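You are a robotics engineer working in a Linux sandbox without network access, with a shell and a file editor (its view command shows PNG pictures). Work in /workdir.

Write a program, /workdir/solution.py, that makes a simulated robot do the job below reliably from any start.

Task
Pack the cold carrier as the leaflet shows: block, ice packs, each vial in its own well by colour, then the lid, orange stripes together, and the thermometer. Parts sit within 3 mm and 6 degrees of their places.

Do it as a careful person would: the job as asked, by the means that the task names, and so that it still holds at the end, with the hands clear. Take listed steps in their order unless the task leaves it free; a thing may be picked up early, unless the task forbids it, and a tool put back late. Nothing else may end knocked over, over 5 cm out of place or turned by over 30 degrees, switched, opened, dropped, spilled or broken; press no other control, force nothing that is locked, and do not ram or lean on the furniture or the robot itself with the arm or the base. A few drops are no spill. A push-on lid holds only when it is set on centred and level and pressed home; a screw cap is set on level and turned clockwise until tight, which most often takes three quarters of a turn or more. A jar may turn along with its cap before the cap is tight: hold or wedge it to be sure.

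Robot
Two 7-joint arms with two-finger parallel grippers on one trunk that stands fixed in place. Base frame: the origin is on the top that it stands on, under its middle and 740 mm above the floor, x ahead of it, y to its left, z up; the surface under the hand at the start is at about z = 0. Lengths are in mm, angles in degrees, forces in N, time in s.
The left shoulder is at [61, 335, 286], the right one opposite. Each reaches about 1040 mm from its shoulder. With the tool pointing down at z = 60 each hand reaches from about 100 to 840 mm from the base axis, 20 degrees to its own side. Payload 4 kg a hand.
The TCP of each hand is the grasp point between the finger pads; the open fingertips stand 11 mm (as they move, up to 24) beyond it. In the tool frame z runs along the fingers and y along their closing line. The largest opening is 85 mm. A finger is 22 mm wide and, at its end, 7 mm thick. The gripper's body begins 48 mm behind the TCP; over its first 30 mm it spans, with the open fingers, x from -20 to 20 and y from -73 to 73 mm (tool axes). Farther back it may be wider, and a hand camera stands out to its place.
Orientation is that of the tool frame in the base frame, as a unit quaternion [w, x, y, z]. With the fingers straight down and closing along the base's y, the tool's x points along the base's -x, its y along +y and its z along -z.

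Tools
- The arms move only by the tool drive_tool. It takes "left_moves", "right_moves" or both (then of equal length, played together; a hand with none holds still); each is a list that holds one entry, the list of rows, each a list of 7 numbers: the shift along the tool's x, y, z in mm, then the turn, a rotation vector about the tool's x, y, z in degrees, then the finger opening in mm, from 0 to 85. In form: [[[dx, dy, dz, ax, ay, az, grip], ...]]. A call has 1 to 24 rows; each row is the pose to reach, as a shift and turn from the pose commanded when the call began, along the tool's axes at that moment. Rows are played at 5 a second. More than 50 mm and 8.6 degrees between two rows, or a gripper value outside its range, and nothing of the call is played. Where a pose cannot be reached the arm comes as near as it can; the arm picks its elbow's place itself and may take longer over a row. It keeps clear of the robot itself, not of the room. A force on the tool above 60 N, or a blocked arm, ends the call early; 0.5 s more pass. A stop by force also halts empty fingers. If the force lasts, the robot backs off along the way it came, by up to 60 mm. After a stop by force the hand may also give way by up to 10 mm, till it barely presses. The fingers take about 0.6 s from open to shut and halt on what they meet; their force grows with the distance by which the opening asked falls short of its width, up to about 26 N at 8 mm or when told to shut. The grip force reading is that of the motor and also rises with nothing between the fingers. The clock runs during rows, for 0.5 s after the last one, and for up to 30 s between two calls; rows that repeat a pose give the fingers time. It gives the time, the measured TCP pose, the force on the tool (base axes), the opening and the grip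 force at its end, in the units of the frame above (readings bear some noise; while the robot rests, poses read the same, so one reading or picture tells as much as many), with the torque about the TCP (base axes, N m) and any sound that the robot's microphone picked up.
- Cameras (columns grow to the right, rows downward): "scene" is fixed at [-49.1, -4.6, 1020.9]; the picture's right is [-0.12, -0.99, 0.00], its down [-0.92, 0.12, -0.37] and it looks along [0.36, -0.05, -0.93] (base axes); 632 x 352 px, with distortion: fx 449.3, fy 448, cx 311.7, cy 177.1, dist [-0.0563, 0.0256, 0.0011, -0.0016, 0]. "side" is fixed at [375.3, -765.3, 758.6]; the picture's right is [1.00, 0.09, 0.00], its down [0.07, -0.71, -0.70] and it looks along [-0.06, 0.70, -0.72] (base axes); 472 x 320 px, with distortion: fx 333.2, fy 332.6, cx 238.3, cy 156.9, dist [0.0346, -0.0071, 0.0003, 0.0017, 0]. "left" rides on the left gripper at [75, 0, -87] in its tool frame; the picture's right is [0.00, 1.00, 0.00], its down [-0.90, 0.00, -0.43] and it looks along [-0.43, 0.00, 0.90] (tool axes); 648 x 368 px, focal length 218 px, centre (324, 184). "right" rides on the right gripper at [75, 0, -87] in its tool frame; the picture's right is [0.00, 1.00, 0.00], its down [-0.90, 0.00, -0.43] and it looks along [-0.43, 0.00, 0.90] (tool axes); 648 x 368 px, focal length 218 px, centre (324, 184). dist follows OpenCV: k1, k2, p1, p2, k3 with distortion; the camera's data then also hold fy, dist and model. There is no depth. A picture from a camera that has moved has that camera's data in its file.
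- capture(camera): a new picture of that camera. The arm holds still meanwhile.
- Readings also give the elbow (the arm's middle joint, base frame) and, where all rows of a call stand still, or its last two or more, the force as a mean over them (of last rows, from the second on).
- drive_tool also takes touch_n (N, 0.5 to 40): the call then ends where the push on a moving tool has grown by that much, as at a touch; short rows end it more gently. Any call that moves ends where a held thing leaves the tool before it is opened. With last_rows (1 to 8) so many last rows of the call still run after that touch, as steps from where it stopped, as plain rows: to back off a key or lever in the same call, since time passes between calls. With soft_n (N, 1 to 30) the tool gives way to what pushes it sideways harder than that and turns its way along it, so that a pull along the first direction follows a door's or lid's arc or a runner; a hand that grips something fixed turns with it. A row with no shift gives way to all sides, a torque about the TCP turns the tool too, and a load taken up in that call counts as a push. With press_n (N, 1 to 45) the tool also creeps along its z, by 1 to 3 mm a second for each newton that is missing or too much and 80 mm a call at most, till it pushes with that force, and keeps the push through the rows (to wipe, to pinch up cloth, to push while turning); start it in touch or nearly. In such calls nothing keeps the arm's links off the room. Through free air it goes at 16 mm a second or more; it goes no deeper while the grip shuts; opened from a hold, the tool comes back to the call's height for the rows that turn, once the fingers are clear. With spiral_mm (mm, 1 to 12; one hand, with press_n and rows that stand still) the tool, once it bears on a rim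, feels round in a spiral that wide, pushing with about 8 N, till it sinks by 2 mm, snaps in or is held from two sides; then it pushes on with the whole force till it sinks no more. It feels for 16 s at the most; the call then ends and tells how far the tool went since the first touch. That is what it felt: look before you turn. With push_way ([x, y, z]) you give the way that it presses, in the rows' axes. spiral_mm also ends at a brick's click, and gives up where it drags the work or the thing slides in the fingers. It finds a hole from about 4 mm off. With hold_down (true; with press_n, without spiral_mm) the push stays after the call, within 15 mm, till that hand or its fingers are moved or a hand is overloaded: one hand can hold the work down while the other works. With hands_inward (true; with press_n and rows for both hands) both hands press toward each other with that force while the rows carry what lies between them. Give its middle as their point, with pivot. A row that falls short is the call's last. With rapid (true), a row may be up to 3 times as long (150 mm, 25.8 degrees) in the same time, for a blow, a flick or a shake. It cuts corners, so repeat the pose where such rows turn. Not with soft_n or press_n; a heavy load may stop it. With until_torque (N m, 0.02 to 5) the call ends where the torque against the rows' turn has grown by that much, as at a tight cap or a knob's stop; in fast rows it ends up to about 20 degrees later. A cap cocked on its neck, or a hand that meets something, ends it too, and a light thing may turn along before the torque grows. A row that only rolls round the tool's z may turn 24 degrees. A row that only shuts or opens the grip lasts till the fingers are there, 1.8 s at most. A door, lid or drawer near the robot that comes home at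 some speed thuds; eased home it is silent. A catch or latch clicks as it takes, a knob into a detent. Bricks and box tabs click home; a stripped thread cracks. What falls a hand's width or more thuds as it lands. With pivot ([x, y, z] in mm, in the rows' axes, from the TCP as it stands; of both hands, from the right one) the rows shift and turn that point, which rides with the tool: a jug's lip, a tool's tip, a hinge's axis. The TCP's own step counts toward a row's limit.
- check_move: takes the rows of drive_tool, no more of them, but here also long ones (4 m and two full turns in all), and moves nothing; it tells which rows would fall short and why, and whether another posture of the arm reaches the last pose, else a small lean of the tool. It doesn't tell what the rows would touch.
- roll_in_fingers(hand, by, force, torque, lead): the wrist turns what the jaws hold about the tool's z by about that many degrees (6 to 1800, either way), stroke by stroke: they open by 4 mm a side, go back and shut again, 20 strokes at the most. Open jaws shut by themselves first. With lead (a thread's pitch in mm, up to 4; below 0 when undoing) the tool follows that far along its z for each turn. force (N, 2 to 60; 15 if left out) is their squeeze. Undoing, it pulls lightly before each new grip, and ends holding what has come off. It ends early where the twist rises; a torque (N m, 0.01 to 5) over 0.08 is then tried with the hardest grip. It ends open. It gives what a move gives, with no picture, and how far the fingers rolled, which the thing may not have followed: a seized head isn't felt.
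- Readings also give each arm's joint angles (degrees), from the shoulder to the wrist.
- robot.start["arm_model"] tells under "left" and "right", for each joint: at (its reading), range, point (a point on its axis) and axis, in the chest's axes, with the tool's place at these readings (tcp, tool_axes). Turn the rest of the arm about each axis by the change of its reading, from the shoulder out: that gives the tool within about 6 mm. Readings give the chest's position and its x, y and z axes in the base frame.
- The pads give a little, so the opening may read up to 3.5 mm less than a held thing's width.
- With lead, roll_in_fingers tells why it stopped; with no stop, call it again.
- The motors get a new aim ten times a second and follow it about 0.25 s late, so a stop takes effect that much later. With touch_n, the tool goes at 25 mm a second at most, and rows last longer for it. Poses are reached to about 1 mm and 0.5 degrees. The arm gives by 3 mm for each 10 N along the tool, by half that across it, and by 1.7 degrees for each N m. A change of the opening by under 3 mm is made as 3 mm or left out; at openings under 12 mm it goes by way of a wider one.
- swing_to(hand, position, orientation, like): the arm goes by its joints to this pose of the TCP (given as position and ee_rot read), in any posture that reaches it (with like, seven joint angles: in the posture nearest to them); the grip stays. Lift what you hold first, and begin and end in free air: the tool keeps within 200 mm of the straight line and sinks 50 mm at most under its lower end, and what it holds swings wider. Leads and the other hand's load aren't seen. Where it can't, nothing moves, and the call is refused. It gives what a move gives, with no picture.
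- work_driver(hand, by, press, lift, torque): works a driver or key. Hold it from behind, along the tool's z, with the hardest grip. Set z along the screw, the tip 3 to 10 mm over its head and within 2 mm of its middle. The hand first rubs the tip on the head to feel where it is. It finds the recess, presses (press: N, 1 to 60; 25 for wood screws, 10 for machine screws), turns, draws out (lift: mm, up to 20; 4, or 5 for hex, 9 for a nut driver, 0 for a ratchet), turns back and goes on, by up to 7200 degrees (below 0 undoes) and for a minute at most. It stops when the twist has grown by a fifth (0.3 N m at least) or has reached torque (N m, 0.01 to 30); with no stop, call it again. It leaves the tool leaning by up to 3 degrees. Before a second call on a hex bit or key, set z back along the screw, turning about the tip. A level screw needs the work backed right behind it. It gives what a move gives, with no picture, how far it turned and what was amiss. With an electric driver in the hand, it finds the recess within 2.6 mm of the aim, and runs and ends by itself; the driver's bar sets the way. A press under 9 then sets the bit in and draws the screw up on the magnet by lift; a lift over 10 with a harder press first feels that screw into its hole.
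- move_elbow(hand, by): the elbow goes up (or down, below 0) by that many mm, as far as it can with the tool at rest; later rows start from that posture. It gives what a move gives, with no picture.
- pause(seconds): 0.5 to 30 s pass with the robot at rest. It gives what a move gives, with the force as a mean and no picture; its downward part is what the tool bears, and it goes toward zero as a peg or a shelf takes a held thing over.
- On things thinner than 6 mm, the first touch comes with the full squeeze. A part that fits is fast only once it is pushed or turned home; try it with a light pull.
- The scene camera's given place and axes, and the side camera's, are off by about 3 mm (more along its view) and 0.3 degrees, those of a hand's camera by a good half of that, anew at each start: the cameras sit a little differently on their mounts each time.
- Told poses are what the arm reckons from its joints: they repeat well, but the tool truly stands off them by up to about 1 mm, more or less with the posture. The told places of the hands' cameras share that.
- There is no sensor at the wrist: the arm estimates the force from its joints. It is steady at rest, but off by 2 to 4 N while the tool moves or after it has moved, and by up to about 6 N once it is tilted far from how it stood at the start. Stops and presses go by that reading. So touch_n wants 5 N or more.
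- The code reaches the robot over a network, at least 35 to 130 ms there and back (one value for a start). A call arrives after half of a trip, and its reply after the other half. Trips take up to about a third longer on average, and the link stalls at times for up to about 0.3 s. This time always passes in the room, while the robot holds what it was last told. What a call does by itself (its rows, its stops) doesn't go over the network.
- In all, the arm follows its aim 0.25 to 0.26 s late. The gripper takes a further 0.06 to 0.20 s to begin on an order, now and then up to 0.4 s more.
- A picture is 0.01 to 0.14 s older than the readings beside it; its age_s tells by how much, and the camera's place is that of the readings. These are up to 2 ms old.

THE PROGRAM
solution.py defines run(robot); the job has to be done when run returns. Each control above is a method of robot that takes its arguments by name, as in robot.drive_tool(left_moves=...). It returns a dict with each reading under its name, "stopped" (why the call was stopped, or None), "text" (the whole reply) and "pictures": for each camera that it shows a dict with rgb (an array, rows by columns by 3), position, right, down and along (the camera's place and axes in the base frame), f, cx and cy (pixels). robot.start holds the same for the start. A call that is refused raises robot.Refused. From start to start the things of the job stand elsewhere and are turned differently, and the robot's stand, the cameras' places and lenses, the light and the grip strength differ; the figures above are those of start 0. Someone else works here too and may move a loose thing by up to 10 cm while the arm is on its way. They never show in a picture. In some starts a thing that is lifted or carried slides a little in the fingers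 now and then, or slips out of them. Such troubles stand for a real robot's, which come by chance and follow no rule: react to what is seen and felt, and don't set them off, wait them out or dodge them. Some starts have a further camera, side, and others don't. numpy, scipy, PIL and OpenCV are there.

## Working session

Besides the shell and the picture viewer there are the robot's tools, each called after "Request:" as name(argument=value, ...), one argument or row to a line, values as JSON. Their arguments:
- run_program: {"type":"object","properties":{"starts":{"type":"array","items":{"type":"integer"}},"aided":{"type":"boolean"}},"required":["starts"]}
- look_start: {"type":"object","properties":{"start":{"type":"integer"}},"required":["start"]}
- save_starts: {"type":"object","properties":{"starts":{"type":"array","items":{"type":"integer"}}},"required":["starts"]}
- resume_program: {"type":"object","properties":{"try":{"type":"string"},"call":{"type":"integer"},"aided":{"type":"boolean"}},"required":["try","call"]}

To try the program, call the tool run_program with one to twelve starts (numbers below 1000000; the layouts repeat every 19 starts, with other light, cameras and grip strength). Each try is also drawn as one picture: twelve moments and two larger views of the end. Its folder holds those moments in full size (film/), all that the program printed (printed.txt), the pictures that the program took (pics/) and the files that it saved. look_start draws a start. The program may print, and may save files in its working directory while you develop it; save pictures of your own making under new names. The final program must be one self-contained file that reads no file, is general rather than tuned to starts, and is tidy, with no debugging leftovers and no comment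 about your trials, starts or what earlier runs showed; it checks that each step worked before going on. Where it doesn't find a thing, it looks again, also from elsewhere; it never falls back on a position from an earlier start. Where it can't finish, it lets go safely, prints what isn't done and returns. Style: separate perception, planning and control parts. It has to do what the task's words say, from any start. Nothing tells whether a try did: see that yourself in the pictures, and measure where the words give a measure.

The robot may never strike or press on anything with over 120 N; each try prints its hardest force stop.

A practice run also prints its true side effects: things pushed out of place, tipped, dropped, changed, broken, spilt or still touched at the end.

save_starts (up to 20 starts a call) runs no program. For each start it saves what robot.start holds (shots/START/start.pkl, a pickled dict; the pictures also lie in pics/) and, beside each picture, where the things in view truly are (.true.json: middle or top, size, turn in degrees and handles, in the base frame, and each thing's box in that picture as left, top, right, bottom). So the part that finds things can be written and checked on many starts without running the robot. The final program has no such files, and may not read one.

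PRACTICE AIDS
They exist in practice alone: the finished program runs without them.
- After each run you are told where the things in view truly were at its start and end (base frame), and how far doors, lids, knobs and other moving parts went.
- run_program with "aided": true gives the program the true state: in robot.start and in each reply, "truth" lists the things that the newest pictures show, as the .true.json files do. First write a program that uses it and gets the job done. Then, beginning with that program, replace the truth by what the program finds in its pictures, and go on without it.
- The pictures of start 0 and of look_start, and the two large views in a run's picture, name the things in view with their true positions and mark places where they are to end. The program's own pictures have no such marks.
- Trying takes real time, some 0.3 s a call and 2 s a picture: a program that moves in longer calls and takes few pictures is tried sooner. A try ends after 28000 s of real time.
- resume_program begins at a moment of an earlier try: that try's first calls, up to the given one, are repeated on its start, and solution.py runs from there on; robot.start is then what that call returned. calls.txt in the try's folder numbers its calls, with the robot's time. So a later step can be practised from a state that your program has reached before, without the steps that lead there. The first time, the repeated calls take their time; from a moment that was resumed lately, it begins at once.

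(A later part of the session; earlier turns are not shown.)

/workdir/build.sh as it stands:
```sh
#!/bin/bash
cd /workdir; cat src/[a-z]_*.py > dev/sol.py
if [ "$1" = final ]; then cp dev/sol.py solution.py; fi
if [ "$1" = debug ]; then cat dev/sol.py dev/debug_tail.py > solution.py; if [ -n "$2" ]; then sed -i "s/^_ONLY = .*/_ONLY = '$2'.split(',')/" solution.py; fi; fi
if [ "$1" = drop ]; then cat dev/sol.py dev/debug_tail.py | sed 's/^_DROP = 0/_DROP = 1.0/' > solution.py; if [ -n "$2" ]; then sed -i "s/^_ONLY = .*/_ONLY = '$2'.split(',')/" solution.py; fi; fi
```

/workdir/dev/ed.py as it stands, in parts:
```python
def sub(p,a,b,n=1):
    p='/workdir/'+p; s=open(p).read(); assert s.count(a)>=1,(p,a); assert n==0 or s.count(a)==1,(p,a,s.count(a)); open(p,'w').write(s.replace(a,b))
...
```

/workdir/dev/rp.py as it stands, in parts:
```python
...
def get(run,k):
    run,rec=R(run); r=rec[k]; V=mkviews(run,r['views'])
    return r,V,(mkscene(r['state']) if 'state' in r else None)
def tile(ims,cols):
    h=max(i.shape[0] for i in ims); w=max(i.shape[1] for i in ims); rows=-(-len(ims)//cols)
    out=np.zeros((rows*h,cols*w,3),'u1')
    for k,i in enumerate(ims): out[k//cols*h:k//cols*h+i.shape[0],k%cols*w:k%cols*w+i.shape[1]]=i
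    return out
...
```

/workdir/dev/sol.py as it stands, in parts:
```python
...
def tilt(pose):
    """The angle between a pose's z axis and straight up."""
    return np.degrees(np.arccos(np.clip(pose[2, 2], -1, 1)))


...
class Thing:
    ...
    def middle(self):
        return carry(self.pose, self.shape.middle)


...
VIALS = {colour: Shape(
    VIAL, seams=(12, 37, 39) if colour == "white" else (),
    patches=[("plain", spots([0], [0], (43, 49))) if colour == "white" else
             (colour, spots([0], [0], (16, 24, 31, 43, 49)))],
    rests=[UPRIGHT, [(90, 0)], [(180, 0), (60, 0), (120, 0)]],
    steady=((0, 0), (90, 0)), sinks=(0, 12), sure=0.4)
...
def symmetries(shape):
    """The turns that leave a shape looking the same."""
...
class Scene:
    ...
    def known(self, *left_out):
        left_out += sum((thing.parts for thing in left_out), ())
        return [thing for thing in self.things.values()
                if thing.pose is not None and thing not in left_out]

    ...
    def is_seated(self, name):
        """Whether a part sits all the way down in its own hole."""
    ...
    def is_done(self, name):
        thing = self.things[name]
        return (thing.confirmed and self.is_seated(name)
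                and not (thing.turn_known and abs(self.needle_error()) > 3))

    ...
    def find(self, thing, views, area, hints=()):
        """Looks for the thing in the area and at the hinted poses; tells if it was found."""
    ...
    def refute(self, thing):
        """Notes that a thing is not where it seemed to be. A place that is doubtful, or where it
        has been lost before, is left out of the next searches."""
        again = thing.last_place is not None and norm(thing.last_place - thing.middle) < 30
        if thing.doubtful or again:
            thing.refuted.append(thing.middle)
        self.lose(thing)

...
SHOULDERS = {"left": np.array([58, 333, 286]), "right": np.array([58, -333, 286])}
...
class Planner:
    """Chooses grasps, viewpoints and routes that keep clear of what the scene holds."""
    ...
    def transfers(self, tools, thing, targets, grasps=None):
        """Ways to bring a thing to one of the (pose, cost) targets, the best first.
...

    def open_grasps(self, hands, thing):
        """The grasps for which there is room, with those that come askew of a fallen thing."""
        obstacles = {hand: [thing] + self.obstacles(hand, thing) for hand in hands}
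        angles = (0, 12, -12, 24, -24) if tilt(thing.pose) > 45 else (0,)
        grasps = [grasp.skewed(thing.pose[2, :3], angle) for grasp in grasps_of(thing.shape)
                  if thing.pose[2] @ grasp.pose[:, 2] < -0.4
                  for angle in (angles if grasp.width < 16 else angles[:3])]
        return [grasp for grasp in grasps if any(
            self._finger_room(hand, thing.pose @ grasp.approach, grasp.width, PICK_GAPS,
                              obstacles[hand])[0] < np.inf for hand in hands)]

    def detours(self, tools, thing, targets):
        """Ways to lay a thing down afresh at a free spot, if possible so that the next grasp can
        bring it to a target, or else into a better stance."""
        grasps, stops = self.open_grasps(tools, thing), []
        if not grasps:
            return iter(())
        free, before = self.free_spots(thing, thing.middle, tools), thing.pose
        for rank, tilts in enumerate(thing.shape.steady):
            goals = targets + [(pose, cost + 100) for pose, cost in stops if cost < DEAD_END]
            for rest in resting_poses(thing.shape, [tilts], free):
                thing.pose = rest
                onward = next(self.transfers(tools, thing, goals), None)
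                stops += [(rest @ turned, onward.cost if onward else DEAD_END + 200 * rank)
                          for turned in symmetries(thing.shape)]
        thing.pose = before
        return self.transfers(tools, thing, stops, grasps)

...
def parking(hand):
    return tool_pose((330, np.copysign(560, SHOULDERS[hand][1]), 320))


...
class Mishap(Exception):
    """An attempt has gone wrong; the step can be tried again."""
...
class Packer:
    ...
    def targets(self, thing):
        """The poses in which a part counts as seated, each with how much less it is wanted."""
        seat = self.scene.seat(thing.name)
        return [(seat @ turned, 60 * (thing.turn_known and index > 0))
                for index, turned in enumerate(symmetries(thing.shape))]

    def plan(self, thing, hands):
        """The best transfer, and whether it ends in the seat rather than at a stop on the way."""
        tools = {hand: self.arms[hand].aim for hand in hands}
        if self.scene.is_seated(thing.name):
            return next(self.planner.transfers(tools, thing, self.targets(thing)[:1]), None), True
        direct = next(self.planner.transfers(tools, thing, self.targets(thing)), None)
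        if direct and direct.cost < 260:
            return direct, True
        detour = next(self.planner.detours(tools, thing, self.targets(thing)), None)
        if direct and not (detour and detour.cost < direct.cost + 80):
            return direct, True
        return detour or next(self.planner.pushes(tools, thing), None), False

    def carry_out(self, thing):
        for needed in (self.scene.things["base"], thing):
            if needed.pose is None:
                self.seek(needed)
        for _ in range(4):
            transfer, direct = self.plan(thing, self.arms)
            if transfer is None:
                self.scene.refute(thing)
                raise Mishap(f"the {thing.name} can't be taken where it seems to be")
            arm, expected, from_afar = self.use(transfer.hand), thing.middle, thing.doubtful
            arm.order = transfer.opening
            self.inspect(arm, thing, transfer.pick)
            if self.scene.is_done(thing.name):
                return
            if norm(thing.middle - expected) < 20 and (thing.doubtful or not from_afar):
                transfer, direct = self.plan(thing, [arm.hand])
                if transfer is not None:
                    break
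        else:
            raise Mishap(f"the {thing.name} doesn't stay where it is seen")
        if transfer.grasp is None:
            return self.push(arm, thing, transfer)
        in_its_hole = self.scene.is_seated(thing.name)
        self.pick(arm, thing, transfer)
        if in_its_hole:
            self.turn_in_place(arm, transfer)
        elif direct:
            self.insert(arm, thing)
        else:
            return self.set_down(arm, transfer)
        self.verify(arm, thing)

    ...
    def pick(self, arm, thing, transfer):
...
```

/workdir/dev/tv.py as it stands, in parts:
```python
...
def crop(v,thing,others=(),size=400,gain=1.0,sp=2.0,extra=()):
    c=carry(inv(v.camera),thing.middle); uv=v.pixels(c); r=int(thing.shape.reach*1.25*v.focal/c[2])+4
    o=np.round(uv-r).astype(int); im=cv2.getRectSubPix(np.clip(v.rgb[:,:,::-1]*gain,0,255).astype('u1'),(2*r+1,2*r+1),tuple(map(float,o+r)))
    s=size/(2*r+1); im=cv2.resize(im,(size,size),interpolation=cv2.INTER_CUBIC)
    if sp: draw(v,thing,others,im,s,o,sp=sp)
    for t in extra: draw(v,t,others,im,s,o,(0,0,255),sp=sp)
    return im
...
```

```bash
cd /workdir && cat src/f_control.py src/b_things.py; cat dev/rp.py dev/ed.py
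```

```text
# ======================================================================================
# Control: one arm
# ======================================================================================

EASY_POSTURE = [0, 5, 0, 95, 0, 80, 0]


class Mishap(Exception):
    """An attempt has gone wrong; the step can be tried again."""


class Unfinished(Exception):
    """The job can't be finished."""


class Arm:
    """One arm with its gripper and its camera, driven in the base frame."""

    def __init__(self, robot, hand):
        self.robot, self.hand = robot, hand
        self.reading = robot.start
        self.bias = np.zeros(3)  # of the position that is read, against that of the camera
        self.lens = np.eye(4)    # the camera's true pose in its told frame
        self.aim = self.pose     # the pose that the present command stands for
        self.order = 85          # the opening that is asked for
        self.load = None         # the thing in the fingers, with its pose in the tool's frame
        self.span = 0            # the load's width between the fingers

    @property
    def pose(self):
        w, x, y, z = self.reading[f"{self.hand}_ee_rot"]
        pose = shift(*(self.reading[f"{self.hand}_position"] - self.bias))
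        pose[:3, :3] = Rotation.from_quat([x, y, z, w]).as_matrix()
        return pose

    @property
    def width(self):
        return self.reading[f"{self.hand}_gripper_width"]

    @property
    def flipped(self):
        """Whether the wrist is bent the other way than the planner reckons with."""
        return self.reading[f"{self.hand}_joint angles"][5] < -60

    @property
    def opening(self):
        return self.span if self.load else min(self.order, 85)

    def _rows(self, poses):
        rows, turned = [], np.zeros(3)
        for step in inv(self.aim) @ np.array(poses):
            short = rotation_vector(step)
            turned = min(short, short - 360 * unit(short), key=lambda vector: norm(vector - turned))
            rows.append([*step[:3, 3].tolist(), *turned.tolist(), float(min(self.order, 85))])
        return {f"{self.hand}_moves": [rows]}

    def _drive(self, poses, **options):
        """Plays one call; tells whether the tool has come to its last pose."""
        try:
            self.reading = self.robot.drive_tool(**self._rows(poses), **options)
        except self.robot.Refused as refusal:
            raise Mishap(f"a move was refused: {refusal}") from refusal
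        distance, angle = apart(self.pose, poses[-1])
        unhindered = not self.reading["stopped"] and "press_n" not in options
        arrived = unhindered and distance < 6 and angle < 4
        miss = inv(poses[-1]) @ self.pose
        self.aim = (poses[-1] @ shift(*0.65 * miss[:3, 3]) @ turn(*0.4 * rotation_vector(miss))
                    if arrived else self.pose)
        if self.load and abs(self.width - self.span) > 5:
            raise Mishap(f"the {self.load.name} has slipped")
        return arrived

    def can_follow(self, path):
        rows = path[::-1][::len(path) // 24 + 1][::-1]
        try:
            return "fall short" not in self.robot.check_move(**self._rows(rows))["text"]
        except self.robot.Refused:
            return False

    def follow(self, path):
        path = path + path[-1:]
        for first in range(0, len(path), 23):
            if not self._drive(path[first:first + 23]):
                raise Mishap(f"the {self.hand} arm was stopped on its way")

    def swing(self, pose):
        """Goes by the joints to a pose high over the table, if it can into an easy posture."""
        x, y, z, w = Rotation.from_matrix(pose[:3, :3]).as_quat().tolist()
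        for wish in ({"like": EASY_POSTURE}, {}):
            with contextlib.suppress(self.robot.Refused):
                self.reading = self.robot.swing_to(hand=self.hand, position=pose[:3, 3].tolist(),
                                                   orientation=[w, x, y, z], **wish)
                self.aim = self.pose
                return
        raise Mishap(f"the {self.hand} arm can't swing to {pose[:3, 3].round()}")

    def rise(self, height):
        goal = raised(self.aim, height)
        self._drive(glide(self.aim, goal, spacing=20) + [goal])

    def ease_to(self, pose, force, stops=()):
        """Goes gently to a pose unless it touches something first; tells whether it did.

        At the heights given as stops it halts, which lets it take out its error.
        """
        for height in (*stops, 0):
            goal = raised(pose, height)
            if height == 0 or goal[2, 3] < self.aim[2, 3] - 3:
                path = glide(self.aim, goal, spacing=max(3.0, apart(self.aim, goal)[0] / 22))
                self._drive(path + path[-1:], touch_n=force)
                if self.reading["stopped"]:
                    return True
        return False

    def press(self, force, **options):
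        """Pushes straight down; the push stays till the tool is moved."""
        self._drive([self.aim] * 6, press_n=force, push_way=(-self.aim[2, :3]).tolist(), **options)

    def grip(self, opening):
        self.order = opening
        self._drive([self.aim])

    def take_picture(self):
        """A picture, the camera's told pose and the tool's pose."""
        picture = self.robot.capture(camera=self.hand)["pictures"][self.hand]
        told = shift(*picture["position"])
        axes = np.column_stack([picture["right"], picture["down"], picture["along"]])
        told[:3, :3] = Rotation.from_matrix(axes).as_matrix()
        tool = told @ inv(CAMERA_MOUNT)
        self.bias += 0.3 * (self.pose - tool)[:3, 3]
        return picture, told, tool

    def look(self):
        picture, told, tool = self.take_picture()
        return View(picture, told @ self.lens, self.width), tool


# ======================================================================================
# The things of the job. Each has its frame in the middle of its foot, with z up.
# ======================================================================================

UPRIGHT = [(0, 0)]


@dataclass(eq=False)
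class Shape:
    solids: list                                 # prisms that make up its body
    marks: list = field(default_factory=list)    # (flat prism, 1 if darker inside, -1 if lighter)
    patches: list = field(default_factory=list)  # (colour, points that show it)
    rests: list = (UPRIGHT,)                     # groups of tilts (about x, y), likeliest first
    steady: tuple = ((0, 0),)                    # tilts in which to set it down, best first
    sinks: tuple = (0,)                          # how deep it may stand in a board
    sure: float = 0.45                           # the share of edges that leaves no doubt
    seams: tuple = ()                            # heights at which solids meet without an edge
    marks_only: bool = False                     # the solids' edges are not to be seen
    outlines: dict = field(default_factory=dict)

    def __post_init__(self):
        self.skin = np.vstack([solid.surface(min(12.0, solid.half.max())) for solid in self.solids])
        self.middle = (self.skin.min(axis=0) + self.skin.max(axis=0)) / 2
        self.height = self.skin[:, 2].max()
        self.girth = np.ptp(self.skin[:, :2], axis=0).min()
        self.reach = norm(self.skin - self.middle, axis=1).max()
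        self.round = not any(solid.core.any() for solid in self.solids)
        self.probes = self.middle + self.reach * spots(*([[0], [0], (-1, 1)] if self.round
                                                         else [(-1, 1), [0], (0, 1)]))


@dataclass(eq=False)
class Thing:
    name: str
    shape: Shape
    pose: np.ndarray = None
    last_place: np.ndarray = None                # where it was when it was lost
    confirmed: bool = False                      # it has been seen since it was last let go
    turn_known: bool = False                     # of the thermometer: its needle has been seen
    doubtful: bool = False                       # the pictures bear its pose out only weakly
    refuted: list = field(default_factory=list)  # places where it seemed to be but wasn't
    parts: tuple = ()                            # other things that its shape takes in

    @property
    def middle(self):
        return carry(self.pose, self.shape.middle)


WELLS = {"green": (-34, 14), "red": (0, 14), "white": (34, 14),
         "yellow": (-34, -14), "black": (0, -14), "blue": (34, -14)}
SLOTS = (-68, 68)
PORT = (56, 34)
BOARD_TOP = 16
HUB_HEIGHT, NEEDLE_ANGLE = 48.5, 31.2

BASE = Shape(
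    [Prism(195.1, 115.1, 11.3, 0.7, 41.7), Prism(170.2, 89.2, 2.3, 41.7, 52)],
    [(Prism(99.4, 55.2, 0, 51.5, 51.5), 1), (Prism(160, 6, 0, 42.4, 42.4, y=-53), 0)]
    + [(Prism(19.3, 57, 0, 51.5, 51.5, x=x), 1) for x in SLOTS],
    [("orange", spots((-70, -35, 0, 35, 70), [-53], [42.5])),
     ("dark", spots((-70, 0, 70), (-36, 36), [52]))])
BLOCK = Shape(
    [Prism(97, 53.2, 1.5, 1, 42)],
    [(cylinder(14.3, 42, 42, x, y), 1) for x, y in WELLS.values()],
    [("dim", spots((-34, 0, 34), (-14, 14), [42])), ("plain", spots((-17, 17), (-14, 14), [42]))],
    rests=[UPRIGHT, [(25, 0), (0, 20)], [(55, 0), (90, 0), (0, 90)],
           [(180, 0), (155, 0), (120, 0), (0, 160)]],
    steady=((0, 0), (0, 90), (90, 0), (180, 0)))
ICE_PACK = Shape(
    [Prism(17.9, 55.6, 5, 2.5, 63.5)],
    patches=[("ice", spots((-5, 5), (-22, 0, 22), (20, 40, 60)))],
    rests=[UPRIGHT, [(0, 90), (90, 0)], [(0, 35), (0, 70), (45, 0)]],
    steady=((0, 0), (90, 0), (0, 90)), sinks=(0, 12), sure=0.4)
LID = Shape(
    [Prism(196, 116, 12.8, 0, 69.3), Prism(58, 15.1, 2.2, 70, 92.5)],
    [(cylinder(18.5, 69.8, 69.8, *PORT), -1), (cylinder(6, 69.8, 69.8, *PORT), 1)],
    [("navy", spots((-88, -50, 88), (-48, 0, 48), [70])), ("dark", spots((-20, 0, 20), [0], [92])),
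     ("plain", spots((52, 60), (30, 38), [70]))],
    rests=[UPRIGHT, [(18, 0), (-18, 0), (0, 14), (0, -14)]])
VIAL = [cylinder(13, 39, 50), cylinder(12.4, 12, 37), cylinder(12, 1.5, 12)]
VIALS = {colour: Shape(
    VIAL, seams=(12, 37, 39) if colour == "white" else (),
    patches=[("plain", spots([0], [0], (43, 49))) if colour == "white" else
             (colour, spots([0], [0], (16, 24, 31, 43, 49)))],
    rests=[UPRIGHT, [(90, 0)], [(180, 0), (60, 0), (120, 0)]],
    steady=((0, 0), (90, 0)), sinks=(0, 12), sure=0.4)
    for colour in WELLS}
THERMOMETER = Shape(
    [cylinder(32, 34, 48, bevel=1.5), cylinder(4, 0.5, 36, bevel=2)],
    [(cylinder(28.8, 48, 48), -1)],
    rests=[UPRIGHT + [(180, 0)], [(90, 0)], [(40, 0), (68, 0)]],
    steady=((90, 0), (180, 0)), sinks=(12,), sure=0.4)
BOARD = Shape(
    [Prism(260, 280, 6, 0, 15.5)],
    patches=[("cream", np.vstack([spots((-120, 120), (-130, -65, 0, 65, 130), [16]),
                                  spots((-60, 0, 60), (-130, 130), [16])]))])
VIAL_HOLES = Shape(
    BOARD.solids, [(cylinder(14.5, 16, 16, x, y), 1) for x in (-75, 0, 75) for y in (-25, -90)],
    marks_only=True)
VIAL_BOARD = Shape(BOARD.solids + [cylinder(16, 16, 38, 75, 75)], VIAL_HOLES.marks, BOARD.patches)
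BASKET = Shape(
    [Prism(286, 214, 20, 0, 92)],
    [(Prism(286, 214, 20, 85, 85), -1), (Prism(277, 205, 16, 85, 85), 1)],
    [("teal", spots((-60, 0), (-40, 0, 40), [55]))], marks_only=True)
LEAFLET = Shape(
    [Prism(420, 300, 0, -100, 0, y=150)], [(Prism(420, 300, 0, 0, 0, y=150), -1)],
    [("cream", spots((-205, -70, 70, 205), (5, 50), [0]))], marks_only=True)
# Finer shapes for what shows only from as near as a thing in the fingers is, or from the side.
CLOSE_UPS = {
    ICE_PACK: Shape([Prism(17.9, 55.6, 5, 0, 66, bevel=2.3)], patches=ICE_PACK.patches),
    THERMOMETER: Shape(THERMOMETER.solids,
                       THERMOMETER.marks + [(cylinder(2.6, HUB_HEIGHT, HUB_HEIGHT), 1)])}
# A thermometer that stands face up: its side mirrors what is round it and shows no lower rim.
DIAL = Shape(THERMOMETER.solids, CLOSE_UPS[THERMOMETER].marks, seams=(34,))
# A block whose wells don't face up, and the wells alone.
BLANK_BLOCK = Shape(BLOCK.solids, BLOCK.marks, [("plain", spots((-25, 25), [0], [6]))])
BLOCK_WELLS = Shape(BLOCK.solids, BLOCK.marks, marks_only=True)
# The carrier with everything in it that goes under the lid.
PACKED = Shape(
    BASE.solids + [Prism(97, 53.2, 1.5, 52, 66)]
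    + [Prism(17.9, 55.6, 5, 52, 80, x=x) for x in SLOTS]
    + [cylinder(12.8, 66, 90, *well) for well in WELLS.values()],
    BASE.marks[1:2], BASE.patches[1:] + [("ice", spots(SLOTS, (-18, 0, 18), [80]))])
LEAFLET_STANCE = shift(z=5) @ turn(z=-90) @ turn(x=60)

# The leaflet: each part in its order, with its seat in the frame of the carrier's base, the part
# that has the hole for it, and how deep it goes into that hole.
Step = collections.namedtuple("Step", "seat support depth")
STEPS = {"block": Step(shift(z=24), "base", 28),
         "first ice pack": Step(shift(SLOTS[0], 0, 16), "base", 36),
         "second ice pack": Step(shift(SLOTS[1], 0, 16), "base", 36),
         **{f"{colour} vial": Step(shift(*well, 40), "block", 26)
            for colour, well in WELLS.items()},
         "lid": Step(shift(z=42), "base", 10),
         "thermometer": Step(shift(*PORT, 78), "lid", 35)}


def symmetries(shape):
    """The turns that leave a shape looking the same."""
    if shape.round:
        return [turn(z=angle) for angle in range(0, 360, 15)]
    halves = {LID: [], BLOCK: [turn(z=180)], ICE_PACK: [turn(z=180), turn(x=180), turn(y=180)]}
    return [shift(*shape.middle) @ turned @ shift(*-shape.middle)
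            for turned in [np.eye(4)] + halves[shape]]


import sys; sys.path.insert(0,'/workdir/dev')
import pickle, json, glob, os, time
from sol import *
import sol
from tv import draw, crop
_C={}
import patch
def picture(run,cap):
    n,h=cap; d='/workdir/runs/%s/'%run
    if ('p',run) not in _C:
        L=[l for l in open(d+'calls.txt') if l[:1].isdigit()]; ref=[int(l.split()[0][1:]) for l in open(d+'log.txt') if 'REFUSED' in l]
        N=int(open(d+'printed.txt').read().split('calls ')[-1].split()[0]); mine=[i for i in range(1,N+1) if i not in ref]
        caps=[i for i,l in zip(mine[::-1],L[::-1]) if 'capture' in l][::-1]
        fs=sorted((f[:-4] for f in glob.glob(d+'pics/*.png') if not os.path.basename(f).startswith('000')),key=lambda f:int(os.path.basename(f).split('_')[0]))
        _C['p',run]=dict(zip(caps[-len(fs):],fs))
    f=_C['p',run][n]
    p=json.load(open(f+'.json')); p['rgb']=cv2.imread(f+'.png')[:,:,::-1].copy(); return p
def shape_of(name): return Scene().things[name].shape
def mkviews(run,descs):
    out=[]
    for d in descs:
        v=View(picture(run,d['cap']),d['camera'],d['opening']); v.distance=d['distance']; v.cap=d['cap']
        if d['load']: v=v.past(Thing(d['load'][0],shape_of(d['load'][0]),d['load'][1]))
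        out.append(v)
    return out
def mkscene(state):
    S=Scene()
    for n,(p,vb,tk,db,rf) in state.items():
        t=S.things[n]; t.pose,t.turn_known,t.doubtful,t.refuted=p,tk,db,list(rf)
        if vb: t.shape=VIAL_BOARD
    return S
def R(run):
    run=os.path.basename(glob.glob('/workdir/runs/%s*'%run)[0])
    if run not in _C: _C[run]=pickle.load(open('/workdir/runs/%s/rec.pkl'%run,'rb'))
    return run,_C[run]
def get(run,k):
    run,rec=R(run); r=rec[k]; V=mkviews(run,r['views'])
    return r,V,(mkscene(r['state']) if 'state' in r else None)
def tile(ims,cols):
    h=max(i.shape[0] for i in ims); w=max(i.shape[1] for i in ims); rows=-(-len(ims)//cols)
    out=np.zeros((rows*h,cols*w,3),'u1')
    for k,i in enumerate(ims): out[k//cols*h:k//cols*h+i.shape[0],k%cols*w:k%cols*w+i.shape[1]]=i
    return out
if __name__=='__main__':
    # rp.py run k k k : redo finds/loads and draw
    ims=[]
    for k in map(int,sys.argv[2:]):
        r,V,S=get(sys.argv[1],k)
        if r['kind']=='find':
            th=S.things[r['name']]; ok=S.find(th,V,r['area'],r['hints']); sc,p=max(S.rated,key=lambda q:q[0]); T=Thing(th.name,th.shape,p); O=S.known(th)
            print(k,r['name'],ok,round(sc,2),np.round(judge(th.shape,p,V,O),2),np.round(judge(th.shape,p,[v.without(O) for v in V],O),2))
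        else:
            T=Thing(r['name'],shape_of(r['name']),r['pose']); p=measure_load(T,V,r['opening'],-r['tool'][2,:3]); O=[]
            print(k,r['name'],p is not None)
            if p is not None: T.pose=p
        for v in V[-4:]:
            if v.shows(T.middle).any() or r['kind']=='load': ims.append(crop(v,T,O,330))
    cv2.imwrite('/workdir/view/rp.png',tile(ims,4))
def sub(p,a,b,n=1):
    p='/workdir/'+p; s=open(p).read(); assert s.count(a)>=1,(p,a); assert n==0 or s.count(a)==1,(p,a,s.count(a)); open(p,'w').write(s.replace(a,b))
def between(p,a,b,new):
    p='/workdir/'+p; s=open(p).read(); i=s.index(a); j=s.index(b,i+1) if b else len(s); open(p,'w').write(s[:i]+new+s[j:])
A,B,C,D,E,F,G=['src/'+n+'.py' for n in('a_geometry','b_things','c_perception','d_scene','e_planning','f_control','g_job')]
```

```bash
cd /workdir && export OMP_NUM_THREADS=1 OPENBLAS_NUM_THREADS=1 && ./build.sh && tail -30 runs/049_start319/printed.txt | cut -c1-200; cat > dev/t1.py <<'EOF'
from rp import *
r,V,S=get('049_start319',78)
print(r['kind'],r['name'])
th=S.things[r['name']]; ok=S.find(th,V,r['area'],r['hints'])
print(ok, th.middle.round(1), tilt(th.pose))
for n,t in S.things.items():
    if t.pose is not None: print(n,t.middle.round(1),round(tilt(t.pose)))
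ims=[crop(v,th,S.known(th),330) for v in V[-4:]]
cv2.imwrite('/workdir/view/rp.png',tile(ims,4))
EOF
cd dev && python3 t1.py
```

```text
Trying again: the block has slipped.
Trying again: the first ice pack has slipped.
Trying again: the second ice pack has slipped.
Trying again: the green vial has slipped.
Trying again: the red vial has slipped.
Trying again: the white vial has slipped.
Trying again: the white vial can't be put in the way it is held.
Trying again: the black vial has slipped.
Trying again: the blue vial has slipped.
Trying again: the blue vial can't be taken where it seems to be.
Trying again: the blue vial can't be taken where it seems to be.
Trying again: the blue vial has been overlooked.
Trying again: the blue vial can't be taken where it seems to be.
Trying again: the blue vial is not where it was.
Trying again: the blue vial has been overlooked.
Trying again: the blue vial can't be taken where it seems to be.
Trying again: the blue vial has been overlooked.
Trying again: the blue vial can't be taken where it seems to be.
Trying again: the blue vial is not where it was.
Trying again: the blue vial has been overlooked.
Stopped: the blue vial won't go in. Not done: blue vial, lid, thermometer.
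calls 1302 time 1829.1 cpu 621
find blue vial
True [362.1 -87.1  73.9] 89.9960496514568
base [358.1 -85.7  27.8] 0
leaflet [665.1 -63.1 110.4] 60
lid [446.6 208.1  62.7] 0
first board [ 386.5 -308.4   18.8] 0
second board [386.8 207.9   7.9] 0
basket [426.5 487.1  45.7] 0
block [358.4 -86.   47.2] 0
first ice pack [290.7 -82.3  52. ] 0
second ice pack [426.1 -88.1  51.8] 1
green vial [325.1 -70.4  67.4] 0
red vial [359.1 -71.9  67.3] 0
yellow vial [323.9 -98.4  67.6] 0
black vial [ 358.  -100.5   67.5] 0
blue vial [362.1 -87.1  73.9] 90
thermometer [ 462.1 -383.7   27.7] 0
white vial [393.  -73.4  67.3] 0
```

View /workdir/view/rp.png

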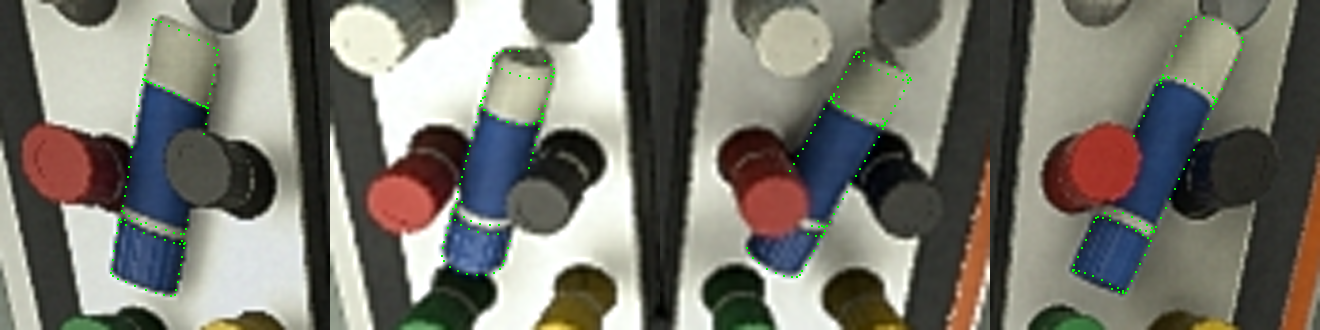

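```bash
cd /workdir && export OMP_NUM_THREADS=1 OPENBLAS_NUM_THREADS=1 && cp -r src bak/src_4 && cat > dev/e1.py <<'EOF'
from ed import *
sub(E,'''    def open_grasps(self, hands, thing):
        """The grasps for which there is room, with those that come askew of a fallen thing."""
        obstacles = {hand: [thing] + self.obstacles(hand, thing) for hand in hands}
''','''    def open_grasps(self, hands, thing, *left_out):
        """The grasps for which there is room, with those that come askew of a fallen thing."""
        obstacles = {hand: [thing] + self.obstacles(hand, thing, *left_out) for hand in hands}
''')
sub(E,'''    def detours(self, tools, thing, targets):''','''    def blockers(self, hands, thing):
        """The fewest vials that have to go from round a thing to leave room to take it."""
        near = [other for other in self.scene.known(thing) if other.shape in VIALS.values()
                and norm(other.middle - thing.middle) < thing.shape.reach + 30]
        near.sort(key=lambda other: norm(other.middle - thing.middle))
        if not near or self.open_grasps(hands, thing):
            return ()
        groups = [*itertools.combinations(near, 1), *itertools.combinations(near, 2), near]
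        return next((group for group in groups if self.open_grasps(hands, thing, *group)), ())

    def detours(self, tools, thing, targets):''')
sub(G,'''    def plan(self, thing, hands):
        """The best transfer, and whether it ends in the seat rather than at a stop on the way."""
        tools = {hand: self.arms[hand].aim for hand in hands}
''','''    def plan(self, thing, hands, aside):
        """The best transfer, and whether it ends in the seat rather than at a stop on the way."""
        tools = {hand: self.arms[hand].aim for hand in hands}
        if aside:
            return next(self.planner.detours(tools, thing, self.targets(thing)), None), False
''')
sub(G,'''    def carry_out(self, thing):
        for needed''','''    def make_way(self, thing):
        """Sets aside the vials that hem in a thing which is clearly seen."""
        blockers = () if thing.doubtful else self.planner.blockers(self.arms, thing)
        if not blockers:
            self.scene.refute(thing)
            raise Mishap(f"the {thing.name} can't be taken where it seems to be")
        for blocker in blockers:
            self.carry_out(blocker, aside=True)

    def carry_out(self, thing, aside=False):
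        """Brings a part to its seat or a step nearer to it, or else just sets it aside."""
        for needed''')
sub(G,'''            transfer, direct = self.plan(thing, self.arms)
            if transfer is None:
                self.scene.refute(thing)
                raise Mishap(f"the {thing.name} can't be taken where it seems to be")
''','''            transfer, direct = self.plan(thing, self.arms, aside)
            if transfer is None and aside:
                raise Mishap(f"the {thing.name} can't be set aside")
            if transfer is None:
                self.make_way(thing)
                continue
''')
sub(G,'''            if self.scene.is_done(thing.name):
                return
''','''            if self.scene.is_done(thing.name) and not aside:
                return
''')
sub(G,'''self.plan(thing, [arm.hand])''','''self.plan(thing, [arm.hand], aside)''')
sub(G,'''        in_its_hole = self.scene.is_seated(thing.name)
''','''        in_its_hole = self.scene.is_seated(thing.name) and not aside
''')
EOF
cd dev && python3 e1.py && cd .. && ./build.sh && cat > dev/t1.py <<'EOF'
from rp import *
r,V,S=get('049_start319',78)
th=S.things[r['name']]; ok=S.find(th,V,r['area'],r['hints'])
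P=Planner(S); tools={h:parking(h) for h in SHOULDERS}
t=time.time(); b=P.blockers(tools,th); print([x.name for x in b], time.time()-t)
for x in b:
    seat=S.seat(x.name); tg=[(seat@q,0) for q in symmetries(x.shape)]
    t=time.time(); d=next(P.detours(tools,x,tg),None); print(d.cost,d.hand,d.pick[:3,3].round(),tilt(d.pick),d.place[:3,3].round(),tilt(d.place),time.time()-t)
    x.pose=d.place@inv(d.grasp.pose)
seat=S.seat(th.name); tg=[(seat@q,0) for q in symmetries(th.shape)]
t=time.time(); d=next(P.transfers(tools,th,tg),None); print('direct',d and d.cost,time.time()-t)
t=time.time(); d=next(P.detours(tools,th,tg),None); print('detour',d and (d.cost,d.grasp.width,d.opening,tilt(d.pick)),time.time()-t)
EOF
cd dev && python3 t1.py; grep -n -E "slipped|^[0-9]+ " ../runs/049_start319/log.txt | head -0; grep -n "blue" ../runs/049_start319/log.txt | head -20 | cut -c1-220
```

```text
['black vial'] 14.967992305755615
128.01171462878582 left [ 356. -106.  101.] 160.00127329129347 [304. 116.  75.] 160.00000000000003 28.739184856414795
direct None 0.4144465923309326
detour (np.float64(443.78374185759617), 13, 28, np.float64(134.9960495917906)) 27.59377384185791
34:find[13] blue vial ok 0.64/0.38 hint 0.00 [361.7,-308.4,29.0 t0.0 y0.1] err(-0.3,-0.4,0.0) true t0 y-90.0  3.7s
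529:== carry_out blue vial
530:== inspect right blue vial 
533:find[77] blue vial ok 0.66/0.38 hint 0.66 [361.8,-308.1,29.0 t0.0 y0.1] err(-0.2,-0.1,0.0) true t0 y-90.0  0.4s
534:== pick right blue vial c29 pick(361.9,-308.1,60.6 l0 y-120) place(391.9,-101.1,99.1 l0 y-93) o35/22
539:== insert right blue vial
544:!! MISHAP the blue vial has slipped
547:== carry_out blue vial
548:== seek blue vial
553:find[78] blue vial ok 0.55/0.40 hint 0.00 [362.1,-87.1,73.9 t90.0 y-22.0] err(0.1,-0.1,0.9) true t89 y-109.0  3.9s
554:!! MISHAP the blue vial can't be taken where it seems to be
557:== carry_out blue vial
558:== seek blue vial
563:find[79] blue vial ok 0.54/0.37 hint 0.00 [362.0,-87.1,73.6 t90.0 y157.9] err(0.0,-0.1,0.6) true t89 y-109.0  4.1s
564:!! MISHAP the blue vial can't be taken where it seems to be
567:== carry_out blue vial
568:== seek blue vial
573:find[80] blue vial NOT FOUND 0.20/0.09 hint 0.00 [384.9,-96.5,73.8 t90.0 y-111.6] err(22.9,-9.5,0.8) true t89 y-109.0  5.0s
587:find[81] blue vial NOT FOUND 0.17/0.15 hint 0.00 [458.9,203.2,92.0 t90.1 y-9.3] err(64.9,277.2,27.0) true t0 y-25.0  10.9s
611:find[82] blue vial NOT FOUND 0.15/0.11 hint 0.00 [491.8,167.4,91.9 t90.0 y156.7] err(97.8,241.4,26.9) true t0 y-25.0  16.1s
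```

```bash
cd /workdir && sed -n 534,556p runs/049_start319/log.txt | cut -c1-200; awk '$1>=596 && $1<=625' runs/049_start319/calls.txt | cut -c1-160; cat dev/debug_tail.py | head -120
```

```text
== pick right blue vial c29 pick(361.9,-308.1,60.6 l0 y-120) place(391.9,-101.1,99.1 l0 y-93) o35/22
  #600 901s r n5 (361.6,-307.6,85.8 l0 y-120) g35 w34.9 F[0, -3, 0] j[-7, 23, -14, 130, 12, 28, 43] 
  #601 903s r n6 (362.3,-307.6,72.4 l0 y-120) g35 w34.9 F[-2, -3, 3] j[-6, 25, -13, 131, 14, 25, 42] {'touch_n': 9}
  #602 905s r n6 (362.3,-308.1,60.1 l0 y-120) g35 w34.9 F[-1, -1, 2] j[-5, 27, -12, 132, 15, 22, 41] {'touch_n': 9}
  #603 906s r n1 (362.3,-308.1,60.1 l0 y-120) g0 w12.8 F[-1, -1, 2] j[-5, 27, -12, 132, 15, 22, 41] 
== insert right blue vial
  #605 909s r n13 (460.8,-105.2,149.9 l0 y-93) g0 w12.8 F[0, -1, 0] j[12, 33, -26, 96, 17, 55, 43] 
## FORCED DROP
  #608 912s r n7 (323.5,-98.2,164.6 l0 y-92) g25 w24.4 F[-1, -2, 1] j[18, 20, -29, 115, 13, 48, 33] 
  #609 913s r n1 (324.3,-98.0,164.7 l0 y-92) g0 w0.0 F[-2, -2, 1] j[18, 20, -29, 115, 13, 49, 33] 
!! MISHAP the blue vial has slipped
== recover 
  #610 914s r n4 (324.4,-98.0,224.5 l0 y-92) g0 w0.0 F[-2, -2, -2] j[16, 14, -31, 109, 9, 60, 37] 
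== carry_out blue vial
== seek blue vial
  #612 918s r n15 (268.6,-167.9,189.8 l0 y180) g85 w85.3 F[0, -3, 0] j[18, 4, -20, 127, 2, 49, -40] 
  #615 920s r n4 (380.1,-168.4,189.7 l0 y180) g85 w85.3 F[-3, -3, 0] j[14, 16, -16, 112, 6, 52, -33] 
  #618 921s r n5 (378.6,-27.4,189.5 l0 y180) g85 w85.3 F[1, -3, -1] j[32, 26, -17, 98, 9, 58, -52] 
  #621 923s r n4 (268.4,-29.2,190.0 l0 y180) g85 w85.3 F[0, -3, -1] j[40, 17, -19, 111, 7, 53, -63] 
find[78] blue vial ok 0.55/0.40 hint 0.00 [362.1,-87.1,73.9 t90.0 y-22.0] err(0.1,-0.1,0.9) true t89 y-109.0  3.9s
!! MISHAP the blue vial can't be taken where it seems to be
== recover 
  #623 954s r n4 (269.3,-28.8,249.9 l0 y180) g85 w85.3 F[-3, -1, -2] j[39, 13, -20, 104, 5, 64, -61] 
596 897.2 s check_move
597 898.4 s drive_tool
598 898.5 s capture
599 899.7 s check_move
600 901.3 s drive_tool
601 903.0 s drive_tool
602 904.8 s drive_tool
603 906.0 s drive_tool
604 906.2 s check_move
605 909.4 s drive_tool
606 909.4 s capture
607 909.6 s check_move
608 911.6 s drive_tool
609 912.8 s drive_tool
610 914.1 s drive_tool
611 914.3 s check_move
612 917.8 s drive_tool
613 917.9 s capture
614 918.1 s check_move
615 919.5 s drive_tool
616 919.6 s capture
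617 919.7 s check_move
618 921.3 s drive_tool
619 921.4 s capture
620 921.5 s check_move
621 922.9 s drive_tool
622 923.0 s capture
623 954.4 s drive_tool
624 954.5 s check_move
625 956.7 s drive_tool


# ---------------------------------------------------------------- debugging (not in the final file)
import pickle as _pk, time as _time, traceback as _tb
_G = dict(n=0, t=0.0, truth=[], rec=[], log=None, cap=None, cpu=0.0)
_ONLY = []
_CLS = {"packed carrier": "cold carrier base", "base": "cold carrier base", "block": "cold block", "lid": "cold carrier lid", "thermometer": "dial thermometer"}


def _log(*a):
    print(*a, file=_G["log"], flush=True)


def _d(T):
    return '(%.1f,%.1f,%.1f l%.0f y%.0f)' % (*T[:3, 3], np.degrees(np.arccos(np.clip(-T[2, 2], -1, 1))), heading(-T[:, 0]))


def _vs_truth(name, shape, pose):
    m = carry(pose, (BASE if shape is PACKED else shape).middle)
    s = '[%.1f,%.1f,%.1f t%.1f y%.1f]' % (*m, tilt(pose), heading(pose[:, 0]))
    cls = _CLS.get(name, "frozen vial" if "vial" in name else "ice pack" if "ice" in name else None)
    c = [t for t in _G["truth"] if t["name"] == cls and "centre" in t]
    if c:
        t = min(c, key=lambda t: norm(m - t["centre"]))
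        e = m - t["centre"]
        s += ' err(%.1f,%.1f,%.1f) true t%s y%s' % (*e, t.get("tilt"), t.get("yaw"))
    return s


class _Spy:
    def __init__(self, robot):
        self.robot, self.start, self.Refused = robot, robot.start, robot.Refused

    def __getattr__(self, name):
        f = getattr(self.robot, name)

        def call(**k):
            if name == "drive_tool" and _G.get("count") is not None and "touch_n" not in k and "press_n" not in k:
                key = [a for a in k if "moves" in a][0]
                rows = k[key][0]
                if _G["count"] < len(rows):
                    rows = [list(r) for r in rows[:_G["count"] + 2]]
                    rows += [list(rows[-1])]
                    for r in rows[max(0, _G["count"] - 1):]:
                        r[6] = min(85, _G["dropw"] + 12)
                    _G["count"] = None
                    _log('## FORCED DROP')
                    call(**{key: [rows]})
                    return call(**{key: [[[0, 0, 0, 0, 0, 0, 0]]]})
                _G["count"] -= len(rows)
            _G["n"] += 1
            try:
                r = f(**k)
            except self.Refused as e:
                _log('  #%d %s REFUSED %s' % (_G["n"], name, str(e)[:200]))
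                raise
            if r.get("truth") is not None:
                _G["truth"] = r["truth"]
            if name == "capture":
                _G["cap"] = (_G["n"], k["camera"])
            elif name == "check_move":
                if "fall short" in r["text"]:
                    _log('  #%d check: %s' % (_G["n"], r["text"][:260].replace("\n", " ")))
            else:
                h = k.get("hand") or ("left" if "left_moves" in k else "right")
                rows = k.get(h + "_moves", [[[0] * 7]])[0]
                w, x, y, z = r[h + "_ee_rot"]
                T = shift(*r[h + "_position"]); T[:3, :3] = Rotation.from_quat([x, y, z, w]).as_matrix()
                opts = {a: b for a, b in k.items() if "moves" not in a and a != "push_way"}
                known = ("time_s", "stopped", "text", "pictures", "truth", "chest", "left joints", "right joints")
                extra = {a: b for a, b in r.items() if not a.startswith(("left_", "right_") + known)}
                _G["t"] = r["time_s"]
                _log('  #%d %.0fs %s%s n%d %s g%.0f w%.1f F%s j%s %s%s%s' % (
                    _G["n"], r["time_s"], h[0], '' if name == 'drive_tool' else ' ' + name, len(rows), _d(T), rows[-1][6], r[h + "_gripper_width"],
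                    np.round(r[h + "_ft_force"]).astype(int).tolist(), np.round(r[h + "_joint angles"]).astype(int).tolist(),
                    opts or '', ' STOP ' + str(r["stopped"]).replace('the force on the tool changed by as much as was asked','touch').split('; the commanded')[0].replace('stopped in ','')[:160] if r["stopped"] else '', ' ' + str(extra)[:300] if extra else ''))
            return r
        return call


def _wrap(cls, name, after=None, before=None):
    f = getattr(cls, name)

    def g(*a, **k):
        memo = before(*a, **k) if before else None
        r = f(*a, **k)
        if after:
            after(r, memo, *a, **k)
        return r
    setattr(cls, name, g)


def _desc(views):
    return [dict(cap=v.cap, camera=v.camera, opening=v.opening_, distance=v.distance, load=getattr(v, "load_", None)) for v in views]


def _state(scene):
    return {n: (None if t.pose is None else t.pose.copy(), t.shape is VIAL_BOARD, t.turn_known, t.doubtful, list(t.refuted)) for n, t in scene.things.items()}


def _view_init(r, memo, self, picture, camera, opening):
    self.cap, self.opening_ = picture.get("cap"), opening


def _past(r, memo, self, load):
    r.load_ = (load.name, load.pose)


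def _pic(r, memo, self):
    r[0]["cap"] = _G["cap"]


def _find_before(self, thing, views, area, hints=()):
    _G["rec"].append(dict(kind="find", n=_G["n"], name=thing.name, state=_state(self), views=_desc(views), area=area, hints=list(hints), truth=_G["truth"]))
    _G["rated"] = []
    return _time.process_time()


def _rate(r, memo, self, thing, guess, views, bare):
    _G.setdefault("rated", []).append(r)
```

```bash
cd /workdir && ./build.sh debug
```

```text
(no output)
```

Request:
resume_program(
  try="049_start319",
  call=610,
  aided=true,
)

```text
start 319: the program ran to its end; ended at 1109 s after 159 calls; force stops 0; side effects: none; picture: runs/050_start319/film.png
truly, at the start (base frame, mm): cold carrier base middle [359.0, -86.0, 26.0], turned -2.0 degrees; cold block middle [462.0, -268.0, 37.0], turned -90.0 degrees; cold carrier lid middle [447.0, 208.0, 63.0], turned -90.0 degrees; frozen vial middle [362.0, -233.0, 29.0], turned -90.0 degrees; frozen vial middle [362.0, -308.0, 29.0], turned -90.0 degrees; frozen vial middle [362.0, -383.0, 29.0], turned -90.0 degrees; frozen vial middle [297.0, -233.0, 29.0], turned -90.0 degrees; frozen vial middle [297.0, -308.0, 29.0], turned -90.0 degrees; frozen vial middle [362.0, -467.0, 25.0], turned 2.0 degrees; ice pack middle [307.0, 258.0, 37.0], turned -90.0 degrees; ice pack middle [307.0, 158.0, 37.0], turned -90.0 degrees; dial thermometer middle [462.0, -383.0, 28.0], turned -90.0 degrees; cold carrier leaflet middle [643.0, -63.0, 133.0], turned -89.0 degrees; vial board middle [387.0, -308.0, 19.0], turned -90.0 degrees; ice pack board middle [387.0, 208.0, 8.0], turned -90.0 degrees
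truly, at the end (base frame, mm): cold carrier base middle [359.0, -86.0, 26.0], turned -2.0 degrees; cold block middle [360.0, -87.0, 45.0], turned -2.0 degrees; cold carrier lid middle [447.0, 208.0, 63.0], turned -90.0 degrees; frozen vial middle [360.0, -100.0, 65.0], turned 79.0 degrees; frozen vial middle [362.0, -87.0, 73.0], turned -109.0 degrees; frozen vial middle [326.0, -71.0, 65.0], turned -72.0 degrees; frozen vial middle [360.0, -73.0, 65.0], turned -7.0 degrees; frozen vial middle [394.0, -74.0, 65.0], turned -25.0 degrees; frozen vial middle [326.0, -100.0, 65.0], turned 88.0 degrees; ice pack middle [427.0, -89.0, 49.0], turned 178.0 degrees; ice pack middle [291.0, -84.0, 49.0], turned 178.0 degrees; dial thermometer middle [462.0, -383.0, 28.0], turned -90.0 degrees; teal t-shirt middle [404.0, 480.0, 49.0], its own corners (two of the hem, then the upper outer ends) [[413.0, 387.0, 10.0], [385.0, 490.0, 7.0], [534.0, 399.0, 17.0], [344.0, 412.0, 6.0]], the middle of its top edge [436.0, 589.0, 10.0], 12% lying open; laundry basket middle [427.0, 488.0, 43.0], turned 0.0 degrees; vial board middle [387.0, -308.0, 19.0], turned -90.0 degrees
Stopped: the blue vial is not to be found. Not done: blue vial, lid, thermometer.
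calls 159 time 1108.9 cpu 76
```

```bash
cd /workdir; grep -v "^  #" runs/050_start319/log.txt | cut -c1-200
```

```text
find[0] base ok 0.42/0.23 hint 0.00 [359.0,-86.5,25.5 t0.2 y-2.1] err(-0.0,-0.5,-0.5) true t0 y-2.0 DOUBT  1.6s
find[1] leaflet ok 0.62/0.29 hint 0.00 [664.6,-63.4,109.3 t59.9 y-89.2]  0.9s
find[2] lid ok 0.72/0.10 hint 0.00 [446.5,207.8,62.9 t0.1 y-90.0] err(-0.5,-0.2,-0.1) true t0 y-90.0  2.3s
find[3] first board ok 0.74/0.72 hint 0.00 [387.1,207.7,7.9 t0.2 y-90.0]  2.6s
find[4] second board ok 0.72/0.36 hint 0.00 [386.2,-308.5,7.5 t0.1 y-90.1]  2.0s
find[5] basket ok 0.77/0.32 hint 0.00 [426.5,487.5,45.7 t0.2 y-179.9]  1.1s
find[6] block ok 0.46/0.30 hint 0.00 [359.7,-86.8,45.4 t0.1 y-2.2] err(-0.3,0.2,0.4) true t0 y-2.0  3.9s
find[7] first ice pack ok 0.62/0.25 hint 0.00 [290.4,-83.8,49.6 t1.1 y-1.9] err(-0.6,0.2,0.6) true t0 y178.0  3.2s
find[8] second ice pack ok 0.67/0.32 hint 0.00 [427.2,-90.0,49.1 t0.9 y-1.6] err(0.2,-1.0,0.1) true t180 y178.0  3.3s
find[9] green vial ok 0.50/0.33 hint 0.00 [326.3,-71.1,65.6 t0.0 y-2.2] err(0.3,-0.1,0.6) true t0 y-72.0  1.1s
find[10] red vial ok 0.55/0.35 hint 0.00 [360.3,-73.1,65.6 t0.0 y-2.2] err(0.3,-0.1,0.6) true t0 y-7.0  1.1s
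find[11] yellow vial ok 0.51/0.33 hint 0.00 [325.4,-99.5,65.6 t0.0 y-2.2] err(-0.6,0.5,0.6) true t0 y88.0  1.2s
find[12] black vial ok 0.43/0.09 hint 0.00 [359.4,-100.2,65.5 t0.0 y-2.2] err(-0.6,-0.2,0.5) true t0 y79.0  4.5s
find[13] blue vial NOT FOUND 0.14/0.14 hint 0.00 [470.5,211.0,92.1 t90.0 y-0.5] err(76.5,285.0,27.1) true t0 y-25.0  9.7s
find[14] thermometer ok 0.68/0.22 hint 0.00 [461.8,-383.9,27.7 t0.0 y-13.3] err(-0.2,-0.9,-0.3) true t0 y-90.0  3.4s
find[15] white vial ok 0.59/0.21 hint 0.00 [394.1,-73.6,65.5 t0.0 y-2.2] err(0.1,0.4,0.5) true t0 y-25.0  5.2s
== carry_out block
== inspect right block 
find[16] block ok 0.78/0.27 hint 0.78 [360.3,-86.8,45.5 t0.0 y-2.5] err(0.3,0.2,0.5) true t0 y-2.0  0.7s
== carry_out blue vial
== seek blue vial
find[17] blue vial NOT FOUND 0.16/0.14 hint 0.00 [459.2,215.2,92.2 t90.1 y-170.0] err(65.2,289.2,27.2) true t0 y-25.0  10.2s
find[18] blue vial NOT FOUND 0.12/0.11 hint 0.00 [482.5,136.8,92.0 t90.0 y-8.7] err(88.5,210.8,27.0) true t0 y-25.0  12.6s
== leave 
```

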